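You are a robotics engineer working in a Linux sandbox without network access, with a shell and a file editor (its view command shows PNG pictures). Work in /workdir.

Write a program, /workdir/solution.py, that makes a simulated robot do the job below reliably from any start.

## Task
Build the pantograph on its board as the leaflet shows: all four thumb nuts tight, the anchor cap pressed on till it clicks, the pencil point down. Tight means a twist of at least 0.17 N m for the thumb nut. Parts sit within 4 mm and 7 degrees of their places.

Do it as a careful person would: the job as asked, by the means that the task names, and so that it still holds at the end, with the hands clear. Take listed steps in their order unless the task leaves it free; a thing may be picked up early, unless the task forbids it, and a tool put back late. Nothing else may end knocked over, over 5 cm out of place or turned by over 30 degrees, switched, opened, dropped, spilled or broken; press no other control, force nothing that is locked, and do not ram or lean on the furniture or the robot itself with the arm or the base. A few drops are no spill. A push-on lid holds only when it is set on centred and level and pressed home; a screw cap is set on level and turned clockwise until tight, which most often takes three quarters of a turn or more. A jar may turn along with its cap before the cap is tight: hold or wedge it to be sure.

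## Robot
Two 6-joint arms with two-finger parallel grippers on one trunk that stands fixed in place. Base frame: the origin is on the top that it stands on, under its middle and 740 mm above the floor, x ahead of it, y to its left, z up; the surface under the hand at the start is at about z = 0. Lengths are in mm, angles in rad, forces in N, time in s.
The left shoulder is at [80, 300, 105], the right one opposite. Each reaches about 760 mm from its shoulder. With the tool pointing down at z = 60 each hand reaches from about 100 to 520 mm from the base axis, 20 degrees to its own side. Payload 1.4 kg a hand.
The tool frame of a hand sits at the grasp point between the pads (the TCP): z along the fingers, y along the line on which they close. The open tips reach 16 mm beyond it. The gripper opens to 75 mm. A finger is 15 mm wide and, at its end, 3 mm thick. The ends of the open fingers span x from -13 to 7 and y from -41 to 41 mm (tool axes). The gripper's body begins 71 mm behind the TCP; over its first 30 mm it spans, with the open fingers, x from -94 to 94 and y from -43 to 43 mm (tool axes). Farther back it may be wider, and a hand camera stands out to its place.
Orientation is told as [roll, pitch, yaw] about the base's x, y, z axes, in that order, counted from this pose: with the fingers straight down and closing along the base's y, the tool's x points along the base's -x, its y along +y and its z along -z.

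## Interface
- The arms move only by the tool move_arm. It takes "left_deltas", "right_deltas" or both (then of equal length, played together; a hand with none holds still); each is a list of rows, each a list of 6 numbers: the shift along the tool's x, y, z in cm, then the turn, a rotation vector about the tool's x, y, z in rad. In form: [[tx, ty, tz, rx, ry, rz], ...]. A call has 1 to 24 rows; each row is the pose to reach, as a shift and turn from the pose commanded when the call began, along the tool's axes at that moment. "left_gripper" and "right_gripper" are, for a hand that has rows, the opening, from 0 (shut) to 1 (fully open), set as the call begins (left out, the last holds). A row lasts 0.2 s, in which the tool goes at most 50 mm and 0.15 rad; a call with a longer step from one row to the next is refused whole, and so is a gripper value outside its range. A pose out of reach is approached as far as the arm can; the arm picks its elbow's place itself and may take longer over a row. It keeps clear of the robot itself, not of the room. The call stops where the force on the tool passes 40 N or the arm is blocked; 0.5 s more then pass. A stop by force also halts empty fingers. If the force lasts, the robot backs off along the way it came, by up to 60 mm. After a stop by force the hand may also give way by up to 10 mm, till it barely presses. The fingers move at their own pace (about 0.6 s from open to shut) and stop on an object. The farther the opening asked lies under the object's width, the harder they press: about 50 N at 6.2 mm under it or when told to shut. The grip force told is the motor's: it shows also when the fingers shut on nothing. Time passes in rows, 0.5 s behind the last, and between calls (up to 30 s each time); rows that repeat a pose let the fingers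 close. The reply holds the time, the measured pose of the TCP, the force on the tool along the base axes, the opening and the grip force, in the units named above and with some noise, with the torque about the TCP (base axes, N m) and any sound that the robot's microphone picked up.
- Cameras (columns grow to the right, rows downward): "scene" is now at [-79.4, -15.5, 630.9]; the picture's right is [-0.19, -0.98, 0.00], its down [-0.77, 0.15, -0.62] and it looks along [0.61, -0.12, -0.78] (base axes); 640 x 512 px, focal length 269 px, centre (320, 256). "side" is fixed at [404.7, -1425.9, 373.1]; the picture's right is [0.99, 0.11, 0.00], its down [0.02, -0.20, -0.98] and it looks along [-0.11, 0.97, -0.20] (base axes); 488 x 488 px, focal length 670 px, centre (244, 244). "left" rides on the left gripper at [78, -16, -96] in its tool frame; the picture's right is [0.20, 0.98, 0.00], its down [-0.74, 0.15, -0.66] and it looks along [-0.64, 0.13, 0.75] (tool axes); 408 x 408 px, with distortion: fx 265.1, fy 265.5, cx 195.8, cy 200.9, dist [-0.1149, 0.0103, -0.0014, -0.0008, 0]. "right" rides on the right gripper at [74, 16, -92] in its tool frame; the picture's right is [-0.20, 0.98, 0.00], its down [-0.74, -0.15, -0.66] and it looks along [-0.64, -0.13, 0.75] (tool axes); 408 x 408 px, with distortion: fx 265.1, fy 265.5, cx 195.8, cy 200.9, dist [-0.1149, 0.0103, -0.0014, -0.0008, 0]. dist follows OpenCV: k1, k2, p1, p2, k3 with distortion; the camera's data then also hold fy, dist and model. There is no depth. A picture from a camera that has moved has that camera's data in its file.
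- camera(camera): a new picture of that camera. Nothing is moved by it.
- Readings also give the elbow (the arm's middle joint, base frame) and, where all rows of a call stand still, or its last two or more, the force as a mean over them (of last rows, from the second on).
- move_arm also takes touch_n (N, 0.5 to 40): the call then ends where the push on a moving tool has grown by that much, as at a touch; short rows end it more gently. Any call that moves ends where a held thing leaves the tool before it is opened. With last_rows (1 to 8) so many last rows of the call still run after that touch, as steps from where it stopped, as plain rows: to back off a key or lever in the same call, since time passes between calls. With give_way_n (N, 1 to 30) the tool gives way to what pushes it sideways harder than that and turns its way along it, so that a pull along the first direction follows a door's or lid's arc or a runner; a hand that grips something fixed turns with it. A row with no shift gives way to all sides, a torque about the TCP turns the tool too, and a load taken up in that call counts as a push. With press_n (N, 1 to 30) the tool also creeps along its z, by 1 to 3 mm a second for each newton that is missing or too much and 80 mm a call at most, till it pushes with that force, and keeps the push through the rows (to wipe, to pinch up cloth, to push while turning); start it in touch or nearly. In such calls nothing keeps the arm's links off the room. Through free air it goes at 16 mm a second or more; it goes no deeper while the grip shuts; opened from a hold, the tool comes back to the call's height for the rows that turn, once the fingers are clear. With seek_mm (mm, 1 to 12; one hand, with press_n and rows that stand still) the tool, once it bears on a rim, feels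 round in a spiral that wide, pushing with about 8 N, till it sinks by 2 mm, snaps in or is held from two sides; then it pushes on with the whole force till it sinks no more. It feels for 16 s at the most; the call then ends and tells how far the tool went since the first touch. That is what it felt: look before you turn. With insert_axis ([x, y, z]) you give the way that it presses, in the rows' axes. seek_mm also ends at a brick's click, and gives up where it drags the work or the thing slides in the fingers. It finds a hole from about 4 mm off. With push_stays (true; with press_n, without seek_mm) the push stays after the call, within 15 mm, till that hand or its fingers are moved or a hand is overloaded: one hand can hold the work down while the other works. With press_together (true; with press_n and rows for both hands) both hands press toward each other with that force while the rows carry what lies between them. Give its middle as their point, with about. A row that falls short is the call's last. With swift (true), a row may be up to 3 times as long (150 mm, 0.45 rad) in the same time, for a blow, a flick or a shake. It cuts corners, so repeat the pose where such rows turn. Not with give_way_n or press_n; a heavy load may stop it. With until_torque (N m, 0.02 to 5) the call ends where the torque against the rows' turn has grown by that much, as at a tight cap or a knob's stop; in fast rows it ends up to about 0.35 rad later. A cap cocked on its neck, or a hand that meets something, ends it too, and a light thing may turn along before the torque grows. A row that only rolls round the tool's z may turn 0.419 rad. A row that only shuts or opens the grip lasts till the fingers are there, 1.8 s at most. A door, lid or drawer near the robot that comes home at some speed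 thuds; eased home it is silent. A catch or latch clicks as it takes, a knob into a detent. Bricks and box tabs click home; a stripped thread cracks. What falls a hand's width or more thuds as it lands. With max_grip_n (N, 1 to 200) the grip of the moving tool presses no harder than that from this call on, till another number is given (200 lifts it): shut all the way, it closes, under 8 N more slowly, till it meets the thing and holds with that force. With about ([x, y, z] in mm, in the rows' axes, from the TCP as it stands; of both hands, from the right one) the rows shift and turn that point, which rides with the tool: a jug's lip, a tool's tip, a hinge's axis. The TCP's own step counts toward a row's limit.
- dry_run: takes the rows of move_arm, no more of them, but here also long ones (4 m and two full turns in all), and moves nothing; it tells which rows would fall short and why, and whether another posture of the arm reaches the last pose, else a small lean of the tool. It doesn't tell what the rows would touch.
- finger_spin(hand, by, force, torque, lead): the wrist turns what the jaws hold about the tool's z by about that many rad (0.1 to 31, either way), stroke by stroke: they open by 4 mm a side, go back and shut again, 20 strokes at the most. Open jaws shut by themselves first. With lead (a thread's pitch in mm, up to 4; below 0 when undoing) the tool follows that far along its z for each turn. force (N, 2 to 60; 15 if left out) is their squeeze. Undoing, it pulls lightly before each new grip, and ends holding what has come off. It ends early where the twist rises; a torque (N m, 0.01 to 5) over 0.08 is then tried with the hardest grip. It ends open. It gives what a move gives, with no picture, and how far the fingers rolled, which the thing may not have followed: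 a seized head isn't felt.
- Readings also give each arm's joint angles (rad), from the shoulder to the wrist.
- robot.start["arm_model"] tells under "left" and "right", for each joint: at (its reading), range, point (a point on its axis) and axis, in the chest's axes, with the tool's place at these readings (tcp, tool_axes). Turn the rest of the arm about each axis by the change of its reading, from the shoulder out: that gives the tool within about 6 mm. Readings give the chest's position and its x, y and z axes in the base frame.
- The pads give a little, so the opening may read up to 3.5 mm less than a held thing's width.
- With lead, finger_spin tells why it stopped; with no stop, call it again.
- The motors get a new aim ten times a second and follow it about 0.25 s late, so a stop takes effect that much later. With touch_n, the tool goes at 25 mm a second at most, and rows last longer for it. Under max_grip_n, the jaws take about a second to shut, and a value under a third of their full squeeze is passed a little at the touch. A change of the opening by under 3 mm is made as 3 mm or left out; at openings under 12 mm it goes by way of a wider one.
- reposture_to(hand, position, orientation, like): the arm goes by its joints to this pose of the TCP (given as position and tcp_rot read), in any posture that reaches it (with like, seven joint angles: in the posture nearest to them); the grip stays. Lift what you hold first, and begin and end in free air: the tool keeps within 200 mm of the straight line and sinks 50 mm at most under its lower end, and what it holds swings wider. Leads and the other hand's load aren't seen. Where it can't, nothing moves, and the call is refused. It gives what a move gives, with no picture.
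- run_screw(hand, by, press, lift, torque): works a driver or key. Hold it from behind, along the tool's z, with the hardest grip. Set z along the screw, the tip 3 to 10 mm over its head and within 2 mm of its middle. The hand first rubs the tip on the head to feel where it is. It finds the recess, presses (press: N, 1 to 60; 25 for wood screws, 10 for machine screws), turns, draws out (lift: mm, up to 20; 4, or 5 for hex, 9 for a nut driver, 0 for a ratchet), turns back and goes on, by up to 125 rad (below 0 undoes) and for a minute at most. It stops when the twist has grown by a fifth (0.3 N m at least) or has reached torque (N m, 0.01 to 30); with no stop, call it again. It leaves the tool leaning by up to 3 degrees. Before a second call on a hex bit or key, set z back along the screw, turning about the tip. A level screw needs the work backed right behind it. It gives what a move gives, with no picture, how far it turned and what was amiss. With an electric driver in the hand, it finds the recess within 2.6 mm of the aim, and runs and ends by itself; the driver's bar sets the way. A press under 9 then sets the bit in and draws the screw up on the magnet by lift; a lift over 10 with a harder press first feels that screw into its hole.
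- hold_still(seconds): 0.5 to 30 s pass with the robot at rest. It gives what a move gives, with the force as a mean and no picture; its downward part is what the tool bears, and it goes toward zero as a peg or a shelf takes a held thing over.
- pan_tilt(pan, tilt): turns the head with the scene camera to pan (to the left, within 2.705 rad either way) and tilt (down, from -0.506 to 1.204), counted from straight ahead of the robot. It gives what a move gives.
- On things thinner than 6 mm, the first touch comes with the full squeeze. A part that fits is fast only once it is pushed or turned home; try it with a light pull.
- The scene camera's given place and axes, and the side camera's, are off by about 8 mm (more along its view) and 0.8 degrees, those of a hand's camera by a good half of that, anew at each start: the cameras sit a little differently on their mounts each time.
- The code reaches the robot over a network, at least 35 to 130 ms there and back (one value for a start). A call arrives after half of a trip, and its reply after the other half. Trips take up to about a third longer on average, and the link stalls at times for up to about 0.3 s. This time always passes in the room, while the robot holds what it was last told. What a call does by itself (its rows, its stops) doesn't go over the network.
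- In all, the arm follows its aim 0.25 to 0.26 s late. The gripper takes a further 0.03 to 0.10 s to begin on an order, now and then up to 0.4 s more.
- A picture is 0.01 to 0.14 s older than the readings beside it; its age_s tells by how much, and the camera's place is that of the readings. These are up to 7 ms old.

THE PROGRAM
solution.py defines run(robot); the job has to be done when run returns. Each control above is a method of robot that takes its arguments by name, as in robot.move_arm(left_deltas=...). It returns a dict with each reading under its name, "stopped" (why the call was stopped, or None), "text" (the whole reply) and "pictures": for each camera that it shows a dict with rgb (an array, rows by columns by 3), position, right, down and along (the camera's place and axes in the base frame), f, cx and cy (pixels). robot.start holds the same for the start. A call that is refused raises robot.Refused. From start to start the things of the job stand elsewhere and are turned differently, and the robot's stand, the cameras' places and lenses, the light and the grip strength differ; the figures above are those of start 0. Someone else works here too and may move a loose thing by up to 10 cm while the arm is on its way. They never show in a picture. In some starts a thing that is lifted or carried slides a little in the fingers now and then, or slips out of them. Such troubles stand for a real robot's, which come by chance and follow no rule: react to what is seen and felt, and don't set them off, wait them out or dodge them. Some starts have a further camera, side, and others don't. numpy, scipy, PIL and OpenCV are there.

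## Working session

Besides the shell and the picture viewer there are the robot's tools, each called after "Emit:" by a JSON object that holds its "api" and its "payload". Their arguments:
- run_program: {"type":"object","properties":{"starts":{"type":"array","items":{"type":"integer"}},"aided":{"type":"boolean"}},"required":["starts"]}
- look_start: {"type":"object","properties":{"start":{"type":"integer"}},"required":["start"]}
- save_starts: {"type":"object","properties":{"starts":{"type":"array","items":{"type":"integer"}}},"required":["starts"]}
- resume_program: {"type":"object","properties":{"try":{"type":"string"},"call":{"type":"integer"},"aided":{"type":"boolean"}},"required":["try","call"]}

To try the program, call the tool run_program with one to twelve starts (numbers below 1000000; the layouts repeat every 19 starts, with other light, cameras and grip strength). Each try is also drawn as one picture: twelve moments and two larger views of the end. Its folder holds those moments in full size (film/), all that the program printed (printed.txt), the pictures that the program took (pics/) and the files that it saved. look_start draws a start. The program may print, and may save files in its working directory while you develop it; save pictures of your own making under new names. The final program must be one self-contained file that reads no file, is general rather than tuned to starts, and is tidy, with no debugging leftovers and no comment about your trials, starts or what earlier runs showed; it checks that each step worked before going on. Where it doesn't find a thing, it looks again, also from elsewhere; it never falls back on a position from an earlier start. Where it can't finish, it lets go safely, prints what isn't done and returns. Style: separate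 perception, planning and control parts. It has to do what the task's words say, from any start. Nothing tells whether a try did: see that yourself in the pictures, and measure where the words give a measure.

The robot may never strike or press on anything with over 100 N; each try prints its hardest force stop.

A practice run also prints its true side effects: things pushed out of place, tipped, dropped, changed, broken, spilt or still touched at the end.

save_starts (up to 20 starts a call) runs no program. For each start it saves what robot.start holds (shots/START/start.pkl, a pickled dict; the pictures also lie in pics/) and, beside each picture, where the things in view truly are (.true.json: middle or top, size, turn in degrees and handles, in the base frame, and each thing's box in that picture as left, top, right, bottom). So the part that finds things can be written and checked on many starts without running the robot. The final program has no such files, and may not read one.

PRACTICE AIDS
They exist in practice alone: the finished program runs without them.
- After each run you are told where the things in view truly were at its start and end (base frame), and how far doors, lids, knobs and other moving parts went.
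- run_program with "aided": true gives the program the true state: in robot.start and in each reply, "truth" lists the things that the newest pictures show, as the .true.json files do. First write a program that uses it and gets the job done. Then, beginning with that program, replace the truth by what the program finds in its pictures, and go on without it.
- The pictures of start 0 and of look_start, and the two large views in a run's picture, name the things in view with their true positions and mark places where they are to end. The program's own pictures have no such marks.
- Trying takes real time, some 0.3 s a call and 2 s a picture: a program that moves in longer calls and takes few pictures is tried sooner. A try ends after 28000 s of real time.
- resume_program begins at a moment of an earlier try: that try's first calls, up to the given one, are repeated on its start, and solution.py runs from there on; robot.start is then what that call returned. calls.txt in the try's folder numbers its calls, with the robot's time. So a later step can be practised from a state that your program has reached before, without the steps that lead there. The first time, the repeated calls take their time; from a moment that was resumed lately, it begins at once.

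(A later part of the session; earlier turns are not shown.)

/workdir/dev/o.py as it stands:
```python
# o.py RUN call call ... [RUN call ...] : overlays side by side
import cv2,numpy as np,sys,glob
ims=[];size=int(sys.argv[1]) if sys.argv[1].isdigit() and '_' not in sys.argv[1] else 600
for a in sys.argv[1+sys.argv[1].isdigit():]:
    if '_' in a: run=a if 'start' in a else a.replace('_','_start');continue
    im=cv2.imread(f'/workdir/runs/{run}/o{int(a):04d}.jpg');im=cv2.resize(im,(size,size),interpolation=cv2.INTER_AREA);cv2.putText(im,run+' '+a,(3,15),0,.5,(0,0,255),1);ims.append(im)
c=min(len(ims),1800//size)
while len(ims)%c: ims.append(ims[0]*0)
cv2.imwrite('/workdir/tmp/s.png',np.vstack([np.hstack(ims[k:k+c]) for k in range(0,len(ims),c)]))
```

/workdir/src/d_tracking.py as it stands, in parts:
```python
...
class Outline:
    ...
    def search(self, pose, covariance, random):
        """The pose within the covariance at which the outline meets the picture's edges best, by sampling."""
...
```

```bash
cd /workdir; dev/lg 054_414 725 1500 'look' 170 | head -80; python dev/o.py 600 054_414 8 10 124 126 128 130
```

```text
 725.5 c305 guesses 12 False 0.63 S90 z-0 [((0.49), 0.64)] | 0.61 S90 z0 [((0.57), 0.54)] | 0.60 S90 z0 [((0.54), 0.54)] | 0.60 S90 z-0 [((0.42), 0.65)]
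 732.3 c307 guesses 12 False 0.56 S90 z-0 [((0.49), 0.64), ((0.37), 0.48)] | 0.54 S90 z-0 [((0.42), 0.65), ((0.37), 0.48)] | 0.53 S90 z-0 [((0.46), 0.58), ((0.38), 0.48)]
 732.3 c307 ADOPTED black pivot true-est [ 19.9 168.4] low 11.0/-0.0 tilt 0/90
 732.3 c307 PUSH black pivot cost 14.2 right width 0 from [391.45 -36.71 7.92] tip [46.04 -1.79 6. ] z [ 0.32 0.25 -0.91] by [-59.75 -5.5 0. ]
 753.8 c314 MOVED pantograph board [-2.81 0.87 -0.18 -0.26 -0.48 -2.37]
 768.1 c322 guesses 12 False 0.53 S90 z-0 [((0.39), 0.55)] | 0.52 S90 z-0 [((0.49), 0.44)] | 0.52 S90 z-0 [((0.38), 0.55)] | 0.50 S90 z-0 [((0.28), 0.59)]
 779.4 c326 guesses 12 False 0.50 S90 z0 [((0.49), 0.44), ((0.39), 0.46)] | 0.50 S90 z-1 [((0.28), 0.59), ((0.36), 0.52)] | 0.49 S90 z1 [((0.39), 0.55), ((0.4), 0.39)] | 
 798.6 c332 found black pivot 0.10 (([395.47, 624. , -0.1 ]), (0.0))
 801.0 c334 found black pivot 0.00 False
 803.7 c336 found black pivot 0.07 (([341.65, 654.15, -0.1 ]), (0.0))
 830.8 c348 guesses 12 False 0.57 u109 z3 [((0.57), 0.57)] | 0.55 u27 z-1 [((0.65), 0.45)] | 0.54 S90 z0 [((0.45), 0.52)] | 0.54 u63 z-0 [((0.6), 0.48)]
 837.9 c350 guesses 12 False 0.12 S90 z0 [((0.44), 0.51), ((0.0), -0.7)] | 0.12 S90 z0 [((0.45), 0.52), ((0.0), -0.72)] | 0.12 S90 z-0 [((0.44), 0.48), ((0.0), -0.69)] | 
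 842.5 c352 guesses 12 False 0.22 S90 z20 [((0.0), 0.31)] | 0.21 S0 z20 [((0.0), 0.18)] | 0.21 S0 z20 [((0.0), 0.17)] | 0.20 S0 z20 [((0.0), 0.16)]
 853.9 c356 guesses 12 False -0.09 S0 z20 [((0.0), 0.18), ((0.0), -1.0)] | -0.09 S0 z20 [((0.0), 0.17), ((0.0), -1.0)] | -0.09 S0 z20 [((0.0), 0.16), ((0.0), -1.0)] | -0.
 862.9 c359 guesses 12 False 0.55 S90 z0 [((0.52), 0.47)] | 0.54 S90 z0 [((0.52), 0.45)] | 0.54 S90 z0 [((0.48), 0.48)] | 0.52 S90 z-0 [((0.44), 0.47)]
 873.9 c363 guesses 12 False 0.06 S0 z0 [((0.33), 0.43), ((0.0), -1.0)] | 0.06 S90 z0 [((0.52), 0.47), ((0.0), -1.0)] | 0.05 S0 z0 [((0.3), 0.43), ((0.0), -1.0)] | 0.05 S
 890.4 c370 guesses 12 False 0.74 S90 z0 [((0.73), 0.63)] | 0.73 S90 z0 [((0.7), 0.64)] | 0.72 S90 z0 [((0.78), 0.53)] | 0.71 S90 z-0 [((0.77), 0.54)]
 899.6 c373 guesses 9 False 0.50 S90 z0 [((0.73), 0.63), ((0.0), 0.4)] | 0.42 S90 z0 [((0.56), 0.46), ((0.0), 0.4)] | 0.29 S90 z0 [((0.7), 0.64), ((0.0), -0.43)] | 0.29 S
 904.7 c375 guesses 12 False 0.47 S90 z0 [((0.31), 0.52)] | 0.47 S90 z0 [((0.31), 0.5)] | 0.45 S90 z0 [((0.26), 0.51)] | 0.44 S0 z0 [((0.23), 0.41)]
 916.0 c379 guesses 12 False 0.03 S0 z0 [((0.23), 0.41), ((0.0), -1.0)] | 0.03 S0 z0 [((0.23), 0.41), ((0.0), -1.0)] | 0.02 S0 z0 [((0.18), 0.41), ((0.0), -1.0)] | 0.02 S
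 947.5 c391 guesses 12 False 0.51 S0 z-0 [((0.33), 0.44)] | 0.50 u109 z6 [((0.41), 0.6)] | 0.49 u144 z9 [((0.43), 0.56)] | 0.49 u115 z2 [((0.41), 0.58)]
 959.9 c395 guesses 12 False 0.10 S0 z-0 [((0.3), 0.43), ((0.07), -0.87)] | 0.10 S0 z-0 [((0.33), 0.44), ((0.05), -0.91)] | 0.09 S0 z0 [((0.32), 0.4), ((0.07), -0.93)] | 
 997.3 c411 guesses 12 False 0.62 S0 z-0 [((0.6), 0.4)] | 0.58 S0 z-0 [((0.53), 0.4)] | 0.58 S0 z-0 [((0.53), 0.4)] | 0.56 S90 z-0 [((0.6), 0.4)]
1005.3 c413 guesses 5 False 0.30 u54 z-1 [((0.55), 0.22), ((0.04), 0.4)] | 0.29 S90 z0 [((0.0), 0.54), ((0.0), 0.4)] | 0.21 S0 z19 [((0.24), 0.25), ((0.08), -0.22)] | 0.2
1009.5 c415 guesses 12 False 0.47 u47 z-1 [((0.3), 0.64)] | 0.44 S0 z0 [((0.07), 0.58)] | 0.44 S90 z0 [((0.15), 0.62)] | 0.43 S0 z0 [((0.04), 0.59)]
1021.2 c419 guesses 12 False 0.37 S90 z-1 [((0.11), 0.5), ((0.16), 0.47)] | 0.34 S90 z-0 [((0.02), 0.59), ((0.05), 0.48)] | 0.32 S90 z0 [((0.15), 0.62), ((0.0), 0.29)] | 
1080.8 c445 guesses 12 False 0.49 u66 z-0 [((0.42), 0.55)] | 0.48 S90 z-0 [((0.3), 0.54)] | 0.48 S90 z-0 [((0.3), 0.53)] | 0.48 S90 z-0 [((0.3), 0.53)]
1090.0 c448 guesses 12 False 0.02 S90 z-0 [((0.3), 0.54), ((0.0), -1.0)] | 0.02 S90 z-0 [((0.3), 0.53), ((0.0), -1.0)] | 0.02 S90 z-0 [((0.3), 0.53), ((0.0), -1.0)] | 0.0
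1103.7 c454 MOVED bar board [ 3.01 -6.52 2.06 5.69 3.17 3.93]
1117.2 c459 guesses 12 False 0.74 S90 z0 [((0.81), 0.54)] | 0.71 S90 z0 [((0.76), 0.53)] | 0.67 S90 z0 [((0.71), 0.51)] | 0.61 u58 z0 [((0.71), 0.52)]
1131.1 c462 guesses 12 False 0.15 S90 z0 [((0.81), 0.54), ((0.0), -1.0)] | 0.13 S90 z0 [((0.76), 0.53), ((0.0), -1.0)] | 0.11 S90 z0 [((0.71), 0.51), ((0.0), -1.0)] | 0.0
1173.2 c480 guesses 12 False 0.41 S90 z-0 [((0.34), 0.36)] | 0.41 S90 z0 [((0.34), 0.35)] | 0.39 S90 z-0 [((0.31), 0.36)] | 0.39 S90 z-0 [((0.32), 0.34)]
1182.2 c483 guesses 12 False -0.01 S90 z-0 [((0.34), 0.36), ((0.0), -0.98)] | -0.01 S90 z0 [((0.34), 0.35), ((0.0), -0.98)] | -0.02 S90 z-0 [((0.31), 0.36), ((0.0), -0.98
1182.2 c483 SETBACK the black pivot is not found
1193.6 c489 found black pivot 0.09 (([398.04, 621.43, -0.1 ]), (0.0))
1196.2 c491 found black pivot -0.08 (([ 485.5 , -248.32, -0.1 ]), (0.0))
1199.0 c493 found black pivot 0.09 (([341.65, 651.57, -0.1 ]), (0.0))
1201.5 c495 found black pivot 0.10 (([398.03, 618.84, -0.1 ]), (0.0))
1204.0 c497 found black pivot 0.01 (([ 482.92, -248.32, -0.1 ]), (0.0))
1206.8 c499 found black pivot 0.07 (([367.32, 633.59, -0.1 ]), (0.0))
1224.7 c506 MOVED pivot board [-0.1 0.48 -0.07 -0.72 0.06 -7.02]
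1235.3 c511 guesses 12 False 0.57 S90 z0 [((0.53), 0.48)] | 0.53 S90 z0 [((0.42), 0.52)] | 0.52 u131 z-5 [((0.5), 0.54)] | 0.51 u50 z-0 [((0.54), 0.48)]
1242.3 c513 guesses 12 False 0.41 S90 z0 [((0.53), 0.48), ((0.0), 0.4)] | 0.38 S90 z0 [((0.44), 0.42), ((0.0), 0.4)] | 0.22 S90 z0 [((0.36), 0.51), ((0.0), -0.24)] | 0.22
1259.7 c522 guesses 12 False 0.57 S90 z0 [((0.55), 0.46)] | 0.53 S90 z0 [((0.48), 0.45)] | 0.51 S90 z0 [((0.4), 0.51)] | 0.45 S90 z0 [((0.41), 0.38)]
1266.6 c524 guesses 12 False 0.06 S90 z0 [((0.55), 0.46), ((0.0), -1.0)] | 0.04 S90 z0 [((0.48), 0.45), ((0.0), -1.0)] | 0.04 S90 z0 [((0.4), 0.51), ((0.0), -1.0)] | 0.02
1281.3 c530 guesses 12 False 0.69 S90 z0 [((0.67), 0.59)] | 0.66 S90 z0 [((0.71), 0.5)] | 0.66 S0 z0 [((0.58), 0.5)] | 0.66 S90 z0 [((0.62), 0.58)]
1288.8 c532 guesses 12 False 0.65 S90 z1 [((0.71), 0.5), ((0.55), 0.59)] | 0.58 S90 z1 [((0.67), 0.59), ((0.28), 0.54)] | 0.56 S90 z1 [((0.62), 0.58), ((0.24), 0.57)] | 0
1288.8 c532 ADOPTED black pivot true-est [159.7 178.5] low 11.0/-0.0 tilt 0/90
1288.8 c532 SETBACK the black pivot can be neither taken nor moved
1322.2 c536 guesses 12 False 0.61 S90 z-0 [((0.55), 0.55)] | 0.59 S90 z-0 [((0.5), 0.55)] | 0.58 S90 z-0 [((0.5), 0.54)] | 0.57 S90 z-0 [((0.47), 0.55)]
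1329.3 c538 guesses 12 False 0.61 S90 z1 [((0.5), 0.55), ((0.59), 0.54)] | 0.59 S90 z1 [((0.55), 0.55), ((0.55), 0.49)] | 0.59 S90 z1 [((0.47), 0.55), ((0.6), 0.5)] | 0.5
1329.3 c538 ADOPTED black pivot true-est [159.4 176. ] low 11.0/0.0 tilt 0/90
1329.3 c538 SETBACK the black pivot can be neither taken nor moved
1365.9 c542 guesses 12 False 0.74 S90 z-0 [((0.75), 0.61)] | 0.71 S90 z-0 [((0.69), 0.61)] | 0.58 S90 z0 [((0.55), 0.5)] | 0.58 u128 z-4 [((0.54), 0.61)]
1373.4 c544 guesses 12 False 0.50 S90 z-0 [((0.75), 0.61), ((0.0), 0.4)] | 0.48 S90 z-0 [((0.69), 0.61), ((0.0), 0.4)] | 0.42 S90 z0 [((0.55), 0.5), ((0.01), 0.4)] | 0.42
1383.3 c548 found black pivot 0.09 (([395.45, 621.41, -0.1 ]), (0.0))
1385.8 c550 found black pivot -0.12 (([ 485.48, -248.33, -0.1 ]), (0.0))
1388.6 c552 found black pivot 0.08 (([339.07, 651.55, -0.1 ]), (0.0))
1415.2 c563 guesses 12 False 0.63 u123 z-1 [((0.56), 0.69)] | 0.62 S90 z0 [((0.59), 0.53)] | 0.61 S90 z0 [((0.51), 0.59)] | 0.58 u139 z13 [((0.57), 0.58)]
1424.5 c566 guesses 12 False 0.19 S90 z0 [((0.59), 0.53), ((0.0), -0.61)] | 0.16 S90 z0 [((0.51), 0.59), ((0.0), -0.69)] | 0.15 S90 z0 [((0.48), 0.53), ((0.0), -0.64)] | 
1445.1 c575 guesses 12 False 0.59 S90 z0 [((0.59), 0.47)] | 0.57 S90 z0 [((0.57), 0.45)] | 0.57 S90 z0 [((0.53), 0.48)] | 0.53 S90 z0 [((0.53), 0.41)]
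1452.3 c577 guesses 12 False 0.07 S90 z0 [((0.59), 0.47), ((0.0), -1.0)] | 0.07 S0 z0 [((0.35), 0.44), ((0.0), -1.0)] | 0.07 S90 z0 [((0.57), 0.45), ((0.0), -1.0)] | 0.06
1462.1 c581 guesses 12 False 0.48 S90 z0 [((0.32), 0.52)] | 0.47 S90 z0 [((0.31), 0.51)] | 0.47 S90 z0 [((0.31), 0.51)] | 0.44 S90 z0 [((0.28), 0.47)]
1473.7 c585 guesses 12 False 0.03 S0 z0 [((0.2), 0.42), ((0.0), -1.0)] | 0.02 S90 z0 [((0.32), 0.52), ((0.0), -1.0)] | 0.02 S90 z0 [((0.31), 0.51), ((0.0), -1.0)] | 0.01 
1490.5 c592 guesses 12 False 0.63 S90 z-0 [((0.5), 0.64)] | 0.61 S0 z-0 [((0.57), 0.42)] | 0.60 S0 z-0 [((0.56), 0.41)] | 0.60 S0 z-0 [((0.55), 0.41)]
1497.4 c594 guesses 12 False 0.56 S90 z-0 [((0.5), 0.64), ((0.37), 0.49)] | 0.49 S0 z0 [((0.55), 0.41), ((0.06), 0.45)] | 0.49 S0 z0 [((0.57), 0.42), ((0.04), 0.45)] | 0.
1497.4 c594 ADOPTED black pivot true-est [ 57.2 171.1] low 11.0/0.0 tilt 0/90
1497.4 c594 SETBACK the black pivot can be neither taken nor moved
```

View /workdir/tmp/s.png

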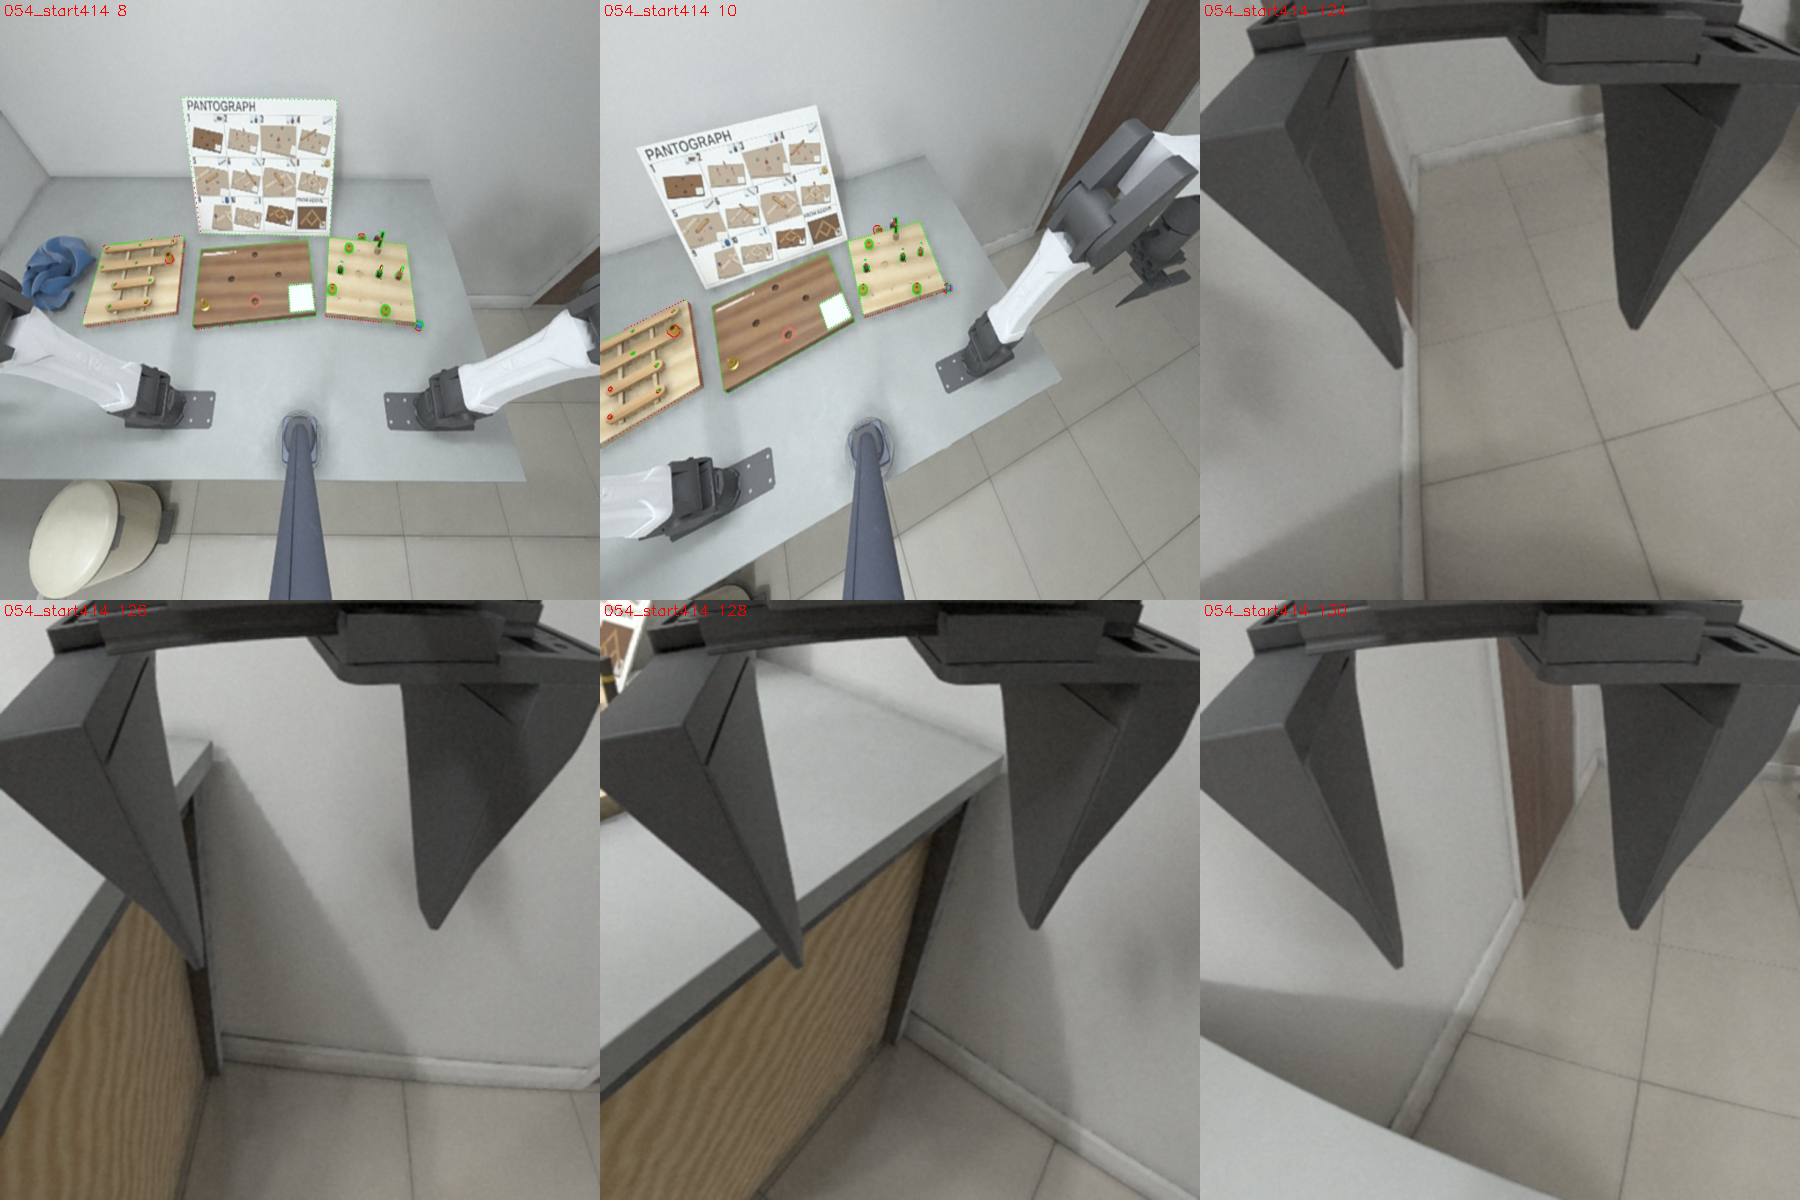

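```bash
cd /workdir; python dev/o.py 450 054_414 22 24 146 148 150 152 154 156 159 162 164 166 168 170 172 174; dev/lg 054_414 1497 1800 'look' 170 | head -30
```

```text
1497.4 c594 guesses 12 False 0.56 S90 z-0 [((0.5), 0.64), ((0.37), 0.49)] | 0.49 S0 z0 [((0.55), 0.41), ((0.06), 0.45)] | 0.49 S0 z0 [((0.57), 0.42), ((0.04), 0.45)] | 0.
1497.4 c594 ADOPTED black pivot true-est [ 57.2 171.1] low 11.0/0.0 tilt 0/90
1497.4 c594 SETBACK the black pivot can be neither taken nor moved
1526.6 c598 guesses 12 False 0.63 S90 z0 [((0.6), 0.53)] | 0.54 S90 z0 [((0.41), 0.54)] | 0.54 S90 z0 [((0.41), 0.54)] | 0.53 S90 z0 [((0.41), 0.54)]
1533.6 c600 guesses 11 False 0.44 S90 z0 [((0.6), 0.53), ((0.0), 0.4)] | 0.40 S90 z0 [((0.41), 0.54), ((0.0), 0.4)] | 0.40 S90 z0 [((0.41), 0.54), ((0.0), 0.4)] | 0.40 S9
1544.3 c605 found black pivot 0.10 (([398.02, 618.83, -0.1 ]), (0.0))
1546.8 c607 found black pivot 0.00 False
1549.3 c609 found black pivot 0.23 (([ 482.85, -249.65, -0.1 ]), (0.0))
1557.7 c612 guesses 12 False 0.91 S0 z-0 [((0.88), 0.71)] | 0.87 S0 z-0 [((0.8), 0.7)] | 0.86 S90 z-0 [((0.71), 0.89)] | 0.86 S90 z-0 [((0.72), 0.89)]
1570.9 c616 guesses 12 False 0.88 S0 z0 [((0.88), 0.71), ((0.81), 0.63)] | 0.86 S0 z0 [((0.8), 0.7), ((0.84), 0.63)] | 0.78 u2 z0 [((0.93), 0.74), ((0.83), 0.62)] | 0.78 
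1570.9 c616 ADOPTED black pivot true-est [ 0. -0.2] low 0.0/-0.0 tilt 0/0
1570.9 c616 PLAN black pivot cost 3.0 take 1.4 direct 3.0 right final grip [ 2.16 1.25 37. ] lean 10 q [-0.05 0.67 -0.23 -0.4 0.23 -1.42] [ 0.7 0.8 -0.51 -0.29 0.23 -1.61
1583.5 c620 drift 0.0
1585.8 c622 drift 0.0
1589.6 c626 before grip true-est [ 0. -0.2] low 0.0/-0.0 tilt 0/0 aside [0. 0. 0.] left [-0.43 0.53 -0.07]
1592.0 c628 gripped 5.1 54.2
1592.0 c628 in hand [ -0.33 0.68 0. -2.14 -10.1 -0.38]
1594.1 c630 grip check [ 0.52 -0.48 0.07 -21.27 -14.48 -125.44] true-est [0.1 0.1] low 20.0/19.7 tilt 0/2
1600.0 c633 grip check [ 0.25 0.3 -0.03 8.07 -3.67 28.9 ] true-est [0.3 0.1] low 59.0/59.3 tilt 1/0
1603.4 c635 offset [-0.47 0.14 17.33 -1.81 -1.72 2.43] true-est [-0.1 0.8] low 28.0/28.3 tilt 1/0
1603.4 c635 line up [ 1. 0.52 0. 13.62 -15.93 -2.29]
1604.8 c637 offset [-1.25 1.28 17.27 2.31 1.59 2.58] true-est [-0.1 -0.1] low 28.0/28.2 tilt 1/0
1604.8 c637 line up [ -0.08 -0.38 0. 9.83 -11.98 -2.43]
1606.2 c639 offset [-1.28 1.31 17.36 2.35 1.64 2.66] true-est [-0.1 -0.1] low 28.0/28.3 tilt 1/0
1606.2 c639 line up [ -0.09 -0.4 0. 9.9 -12.1 -2.52]
1607.6 c641 offset [-1.31 1.35 17.38 2.26 1.66 2.78] true-est [-0.2 0.8] low 28.0/28.3 tilt 1/0
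1607.6 c641 line up [ -0.13 -0.43 0. 9.91 -12.23 -2.64]
1609.2 c643 offset [-1.31 1.38 17.38 1.99 1.64 2.93] true-est [-0.2 0.8] low 28.0/28.3 tilt 1/0
1609.2 c643 line up [ -0.16 -0.43 0. 9.96 -12.5 -2.78]
1610.6 c645 offset [-1.2 1.26 17.42 1.54 1.31 2.67] true-est [-0.1 -0. ] low 28.0/28.4 tilt 1/0
```

View /workdir/tmp/s.png

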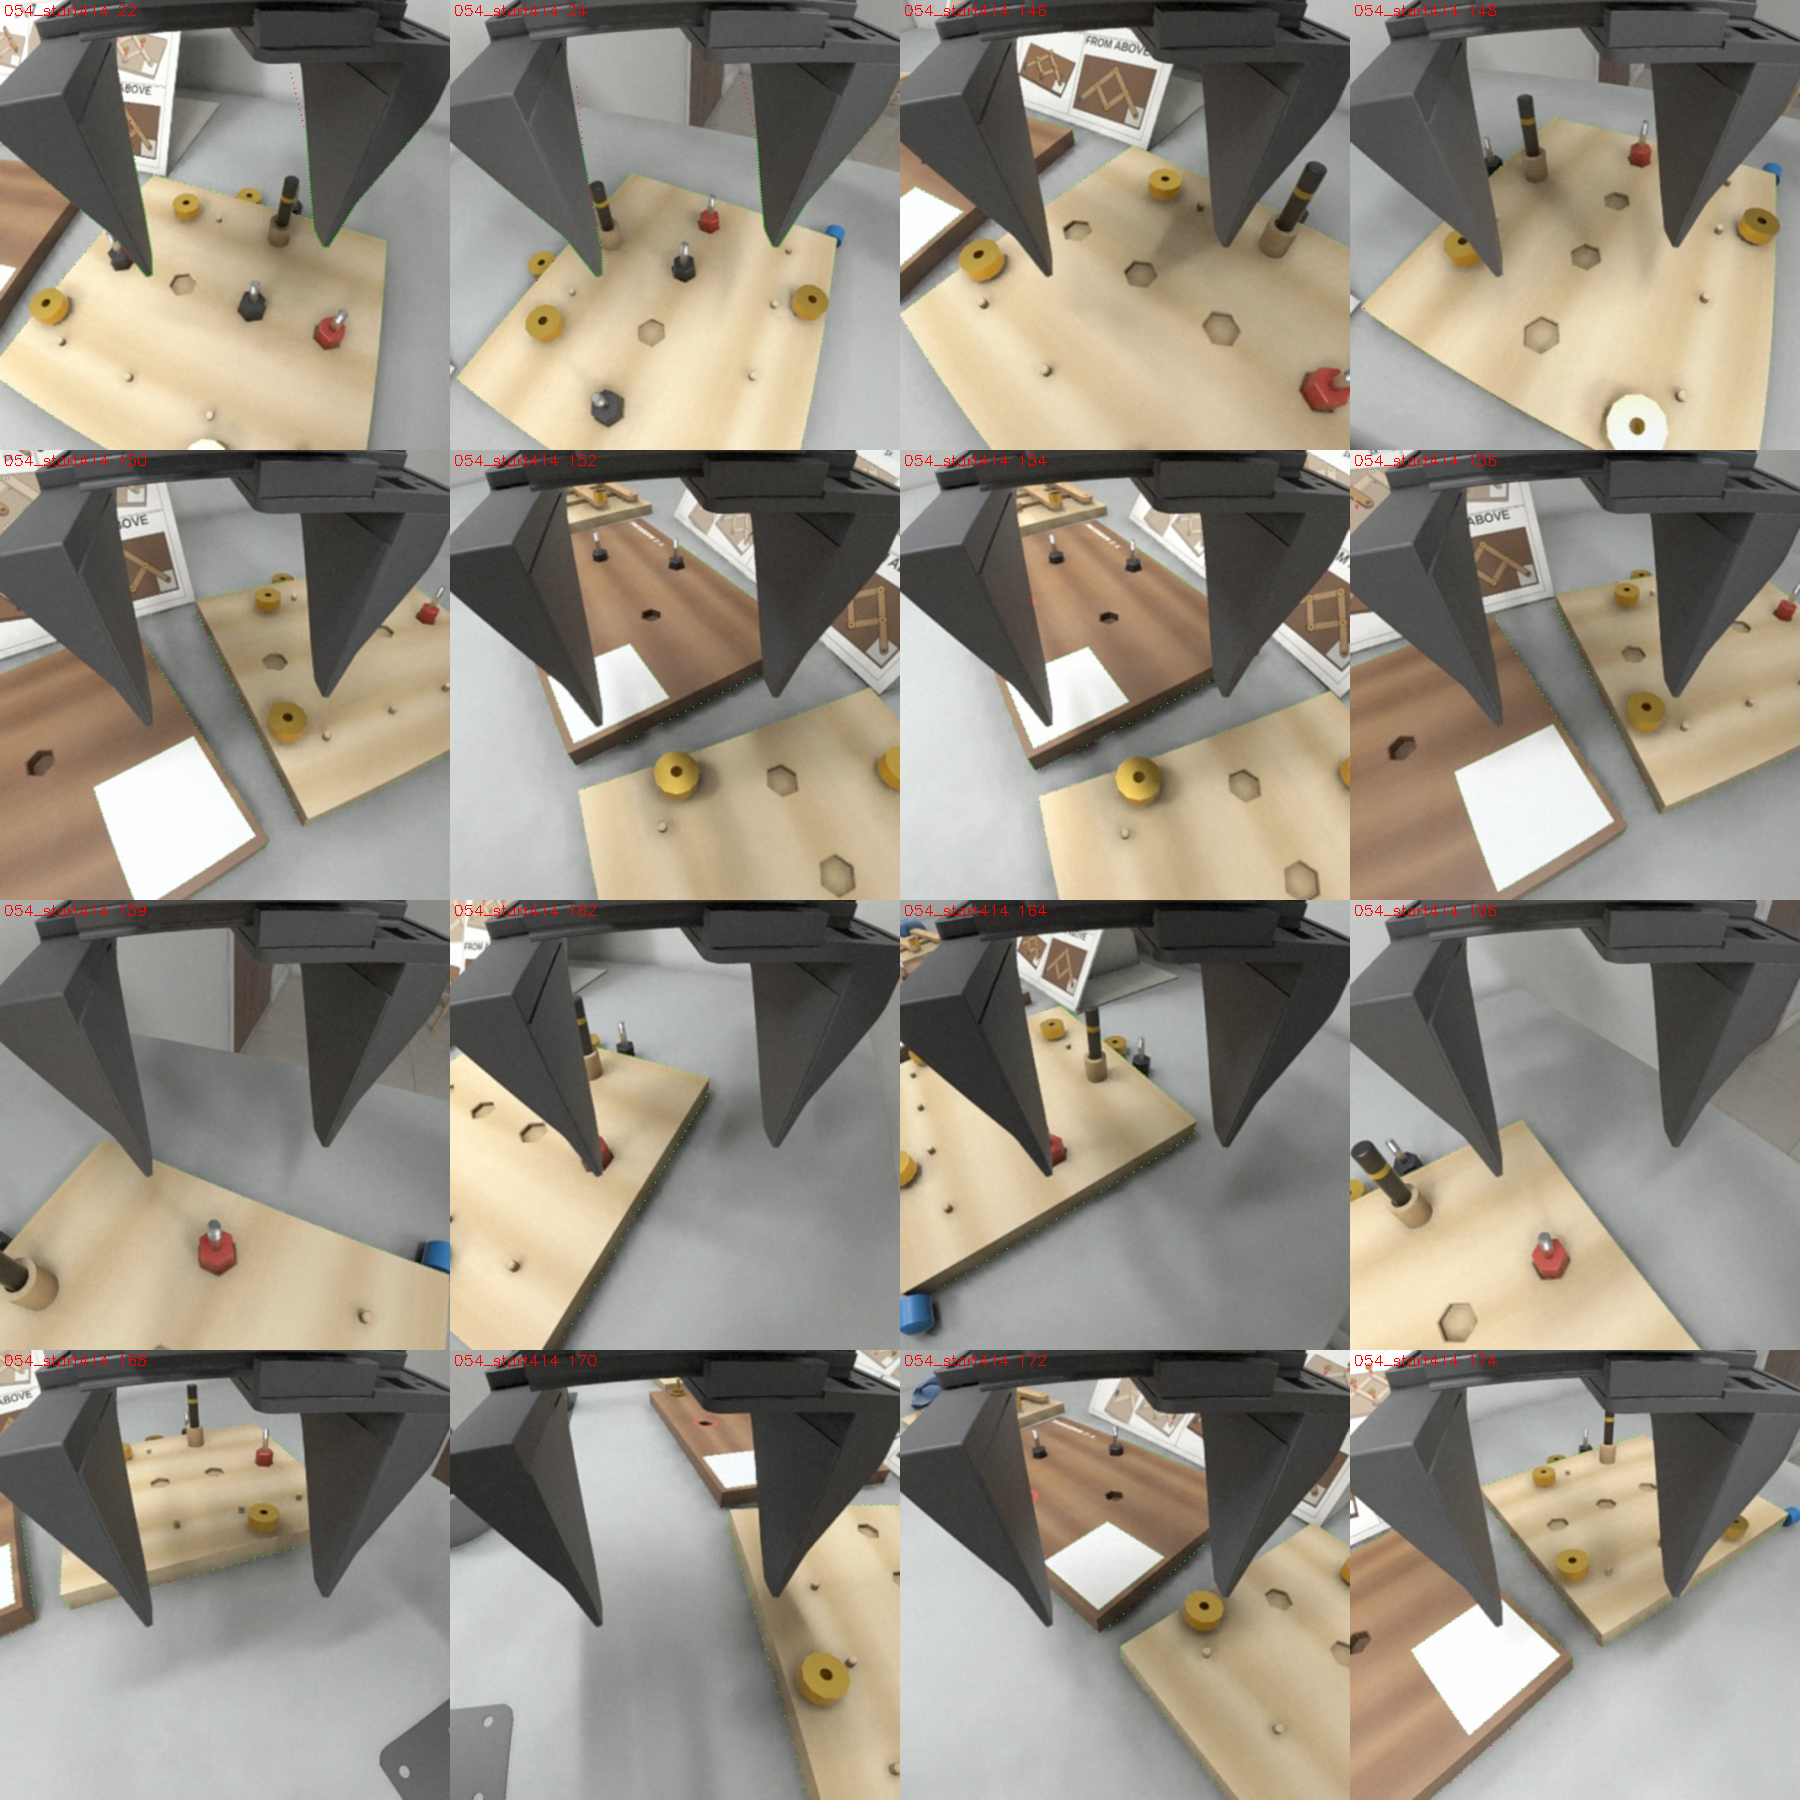

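```bash
cd /workdir; cat > /tmp/s1.py <<'EOF'
import glob,re,collections
import numpy as np
rows=collections.defaultdict(list)
for f in sorted(glob.glob('/workdir/runs/0[345]*/log.txt')):
    run=f.split('/')[-2]
    if int(run[:3])<37: continue
    last=None
    for line in open(f):
        line=line.replace('np.float64','').replace('array','')
        m=re.search(r'guesses \d+ \w+ (-?[\d.]+) (\S+) z(-?\d+) \[(.*?)\]',line)
        if m: last=(float(m[1]),m[2],m[4])
        m=re.search(r'ADOPTED (.*?) true-est \[ *(\S+) +(\S+) *\].*tilt (\d+)/(\d+)',line)
        if m and last:
            err=np.hypot(float(m[2]),float(m[3]))
            rows[m[1]].append((last[0],err,run,line.split()[1],last[1],last[2],int(m[4]),int(m[5])))
for k,v in rows.items():
    good=sorted(r for r in v if r[1]<12); bad=sorted(r for r in v if r[1]>=12)
    print(k,len(good),len(bad),'good pct',np.percentile([r[0] for r in good],[0,1,5,25,50]).round(2))
    if 'pivot' in k:
        for r in good[:8]: print('   good',r)
    for r in bad[-14:]: print('   BAD',r)
EOF
python /tmp/s1.py | cut -c1-170
```

```text
black pivot 267 9 good pct [0.61 0.72 0.77 0.87 0.96]
   good (0.61, np.float64(5.3535035257296695), '041_start81', 'c26', 'u123', '((0.48), 0.58), ((0.6), 0.78)', 0, 121)
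   good (0.7, np.float64(0.5385164807134504), '039_start61', 'c66', 'S0', '((0.75), 0.66), ((0.4), 0.53)', 0, 0)
   good (0.71, np.float64(9.42443632266673), '045_start88', 'c25', 'S90', '((0.85), 0.85), ((0.41), 0.51)', 0, 90)
   good (0.72, np.float64(0.2), '045_start256', 'c22', 'S0', '((0.43), 0.55), ((0.72), 0.68)', 0, 0)
   good (0.72, np.float64(0.6), '054_start413', 'c26', 'S0', '((0.63), 0.53), ((0.74), 0.5)', 0, 0)
   good (0.74, np.float64(0.223606797749979), '041_start81', 'c155', 'S0', '((0.93), 0.4), ((0.67), 0.49)', 0, 0)
   good (0.75, np.float64(1.7088007490635062), '048_start226', 'c84', 'S0', '((0.61), 0.6), ((0.59), 0.71)', 0, 0)
   good (0.76, np.float64(0.282842712474619), '045_start90', 'c26', 'S0', '((0.96), 0.73), ((0.42), 0.46)', 0, 0)
   BAD (0.55, np.float64(63.3581091889586), '054_start400', 'c95', 'S91', '((0.59), 0.57), ((0.58), 0.39)', 0, 90)
   BAD (0.56, np.float64(169.57172523743455), '054_start414', 'c307', 'S90', '((0.49), 0.64), ((0.37), 0.48)', 0, 90)
   BAD (0.56, np.float64(180.40800980000859), '054_start414', 'c594', 'S90', '((0.5), 0.64), ((0.37), 0.49)', 0, 90)
   BAD (0.57, np.float64(159.4983385493404), '054_start414', 'c203', 'S90', '((0.64), 0.52), ((0.49), 0.4)', 0, 90)
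   BAD (0.58, np.float64(229.44302124928535), '054_start414', 'c271', 'S90', '((0.71), 0.49), ((0.44), 0.42)', 0, 90)
   BAD (0.61, np.float64(18.19505427307102), '037_start14', 'c139', 'S0', '((0.77), 0.81), ((0.0), 0.4)', 0, 0)
   BAD (0.61, np.float64(237.45391131754388), '054_start414', 'c538', 'S90', '((0.5), 0.55), ((0.59), 0.54)', 0, 90)
   BAD (0.65, np.float64(239.51271365002734), '054_start414', 'c532', 'S90', '((0.71), 0.5), ((0.55), 0.59)', 0, 90)
   BAD (0.69, np.float64(239.72792911965848), '054_start414', 'c265', 'S90', '((0.84), 0.54), ((0.55), 0.6)', 0, 90)
tracer pivot 78 0 good pct [0.84 0.88 0.89 0.93 0.98]
   good (0.84, np.float64(0.223606797749979), '039_start65', 'c239', 'S0', '((0.54), 0.75), ((0.83), 0.77)', 0, 0)
   good (0.89, np.float64(0.223606797749979), '048_start216', 'c141', 'S0', '((0.96), 0.78), ((0.52), 0.81)', 0, 0)
   good (0.89, np.float64(0.3605551275463989), '054_start1011', 'c193', 'S0', '((0.71), 0.81), ((0.76), 0.78)', 0, 0)
   good (0.89, np.float64(0.447213595499958), '050_start216', 'c158', 'S1', '((0.93), 0.79), ((0.57), 0.78)', 0, 0)
   good (0.89, np.float64(0.5), '050_start312', 'c134', 'S0', '((0.61), 0.79), ((0.89), 0.78)', 0, 0)
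   good (0.9, np.float64(0.894427190999916), '045_start83', 'c132', 'S1', '((0.95), 0.81), ((0.54), 0.84)', 0, 0)
   good (0.91, np.float64(0.223606797749979), '048_start236', 'c144', 'S0', '((0.69), 0.81), ((0.88), 0.78)', 0, 0)
   good (0.91, np.float64(0.5), '050_start318', 'c146', 'S0', '((0.65), 0.81), ((0.92), 0.77)', 0, 0)
plain long bar 76 1 good pct [0.84 0.88 0.9  0.93 0.98]
   BAD (0.89, np.float64(56.03588136185599), '048_start216', 'c178', 'S0', '((0.96), 0.78), ((0.52), 0.81)', 0, 0)
short bar 157 0 good pct [0.84 0.87 0.89 0.93 0.98]
socket bar 98 5 good pct [0.84 0.89 0.91 0.93 0.98]
   BAD (0.89, np.float64(288.4328171342505), '048_start216', 'c545', 'S0', '((0.96), 0.78), ((0.52), 0.81)', 0, 0)
   BAD (0.89, np.float64(288.4969323927033), '048_start216', 'c392', 'S0', '((0.96), 0.78), ((0.52), 0.81)', 0, 0)
   BAD (0.89, np.float64(288.53984126979765), '048_start216', 'c415', 'S0', '((0.96), 0.78), ((0.52), 0.81)', 0, 0)
   BAD (0.89, np.float64(289.1167584212302), '048_start216', 'c368', 'S0', '((0.96), 0.78), ((0.52), 0.81)', 0, 0)
   BAD (0.89, np.float64(289.2235294715836), '048_start216', 'c309', 'S0', '((0.96), 0.78), ((0.52), 0.81)', 0, 0)
thumb nut 616 2 good pct [0.65 0.77 0.82 0.89 0.94]
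   BAD (0.8, np.float64(39.840682725073876), '046_start73', 'c89', 'u37', '((0.78), 0.84), ((0.72), 0.87)', 38, 37)
   BAD (0.83, np.float64(50.148280130030386), '046_start73', 'c112', 'S0', '((0.81), 0.66), ((0.73), 0.89)', 0, 0)
anchor cap 178 1 good pct [0.71 0.87 0.95 0.99 1.  ]
   BAD (1.02, np.float64(55.551147602907356), '046_start73', 'c116', 'S0', '((0.97), 0.96), ((0.97), 0.92)', 0, 0)
pencil 73 5 good pct [0.71 0.76 0.82 0.85 0.88]
   BAD (0.56, np.float64(212.27267841151863), '053_start1000', 'c1650', 'S90', '((0.19), 0.8), ((0.38), 0.62)', 6, 90)
   BAD (0.56, np.float64(219.81828859310136), '053_start1000', 'c1960', 'S90', '((0.21), 0.69), ((0.5), 0.62)', 6, 90)
   BAD (0.58, np.float64(212.4759986445528), '053_start1000', 'c1211', 'S90', '((0.24), 0.78), ((0.48), 0.59)', 3, 90)
   BAD (0.59, np.float64(214.25312133082218), '053_start1000', 'c1535', 'S91', '((0.34), 0.78), ((0.4), 0.59)', 6, 90)
   BAD (0.6, np.float64(179.46267021305573), '050_start305', 'c1285', 'u90', '((0.74), 0.69), ((0.46), 0.53)', 1, 90)
```

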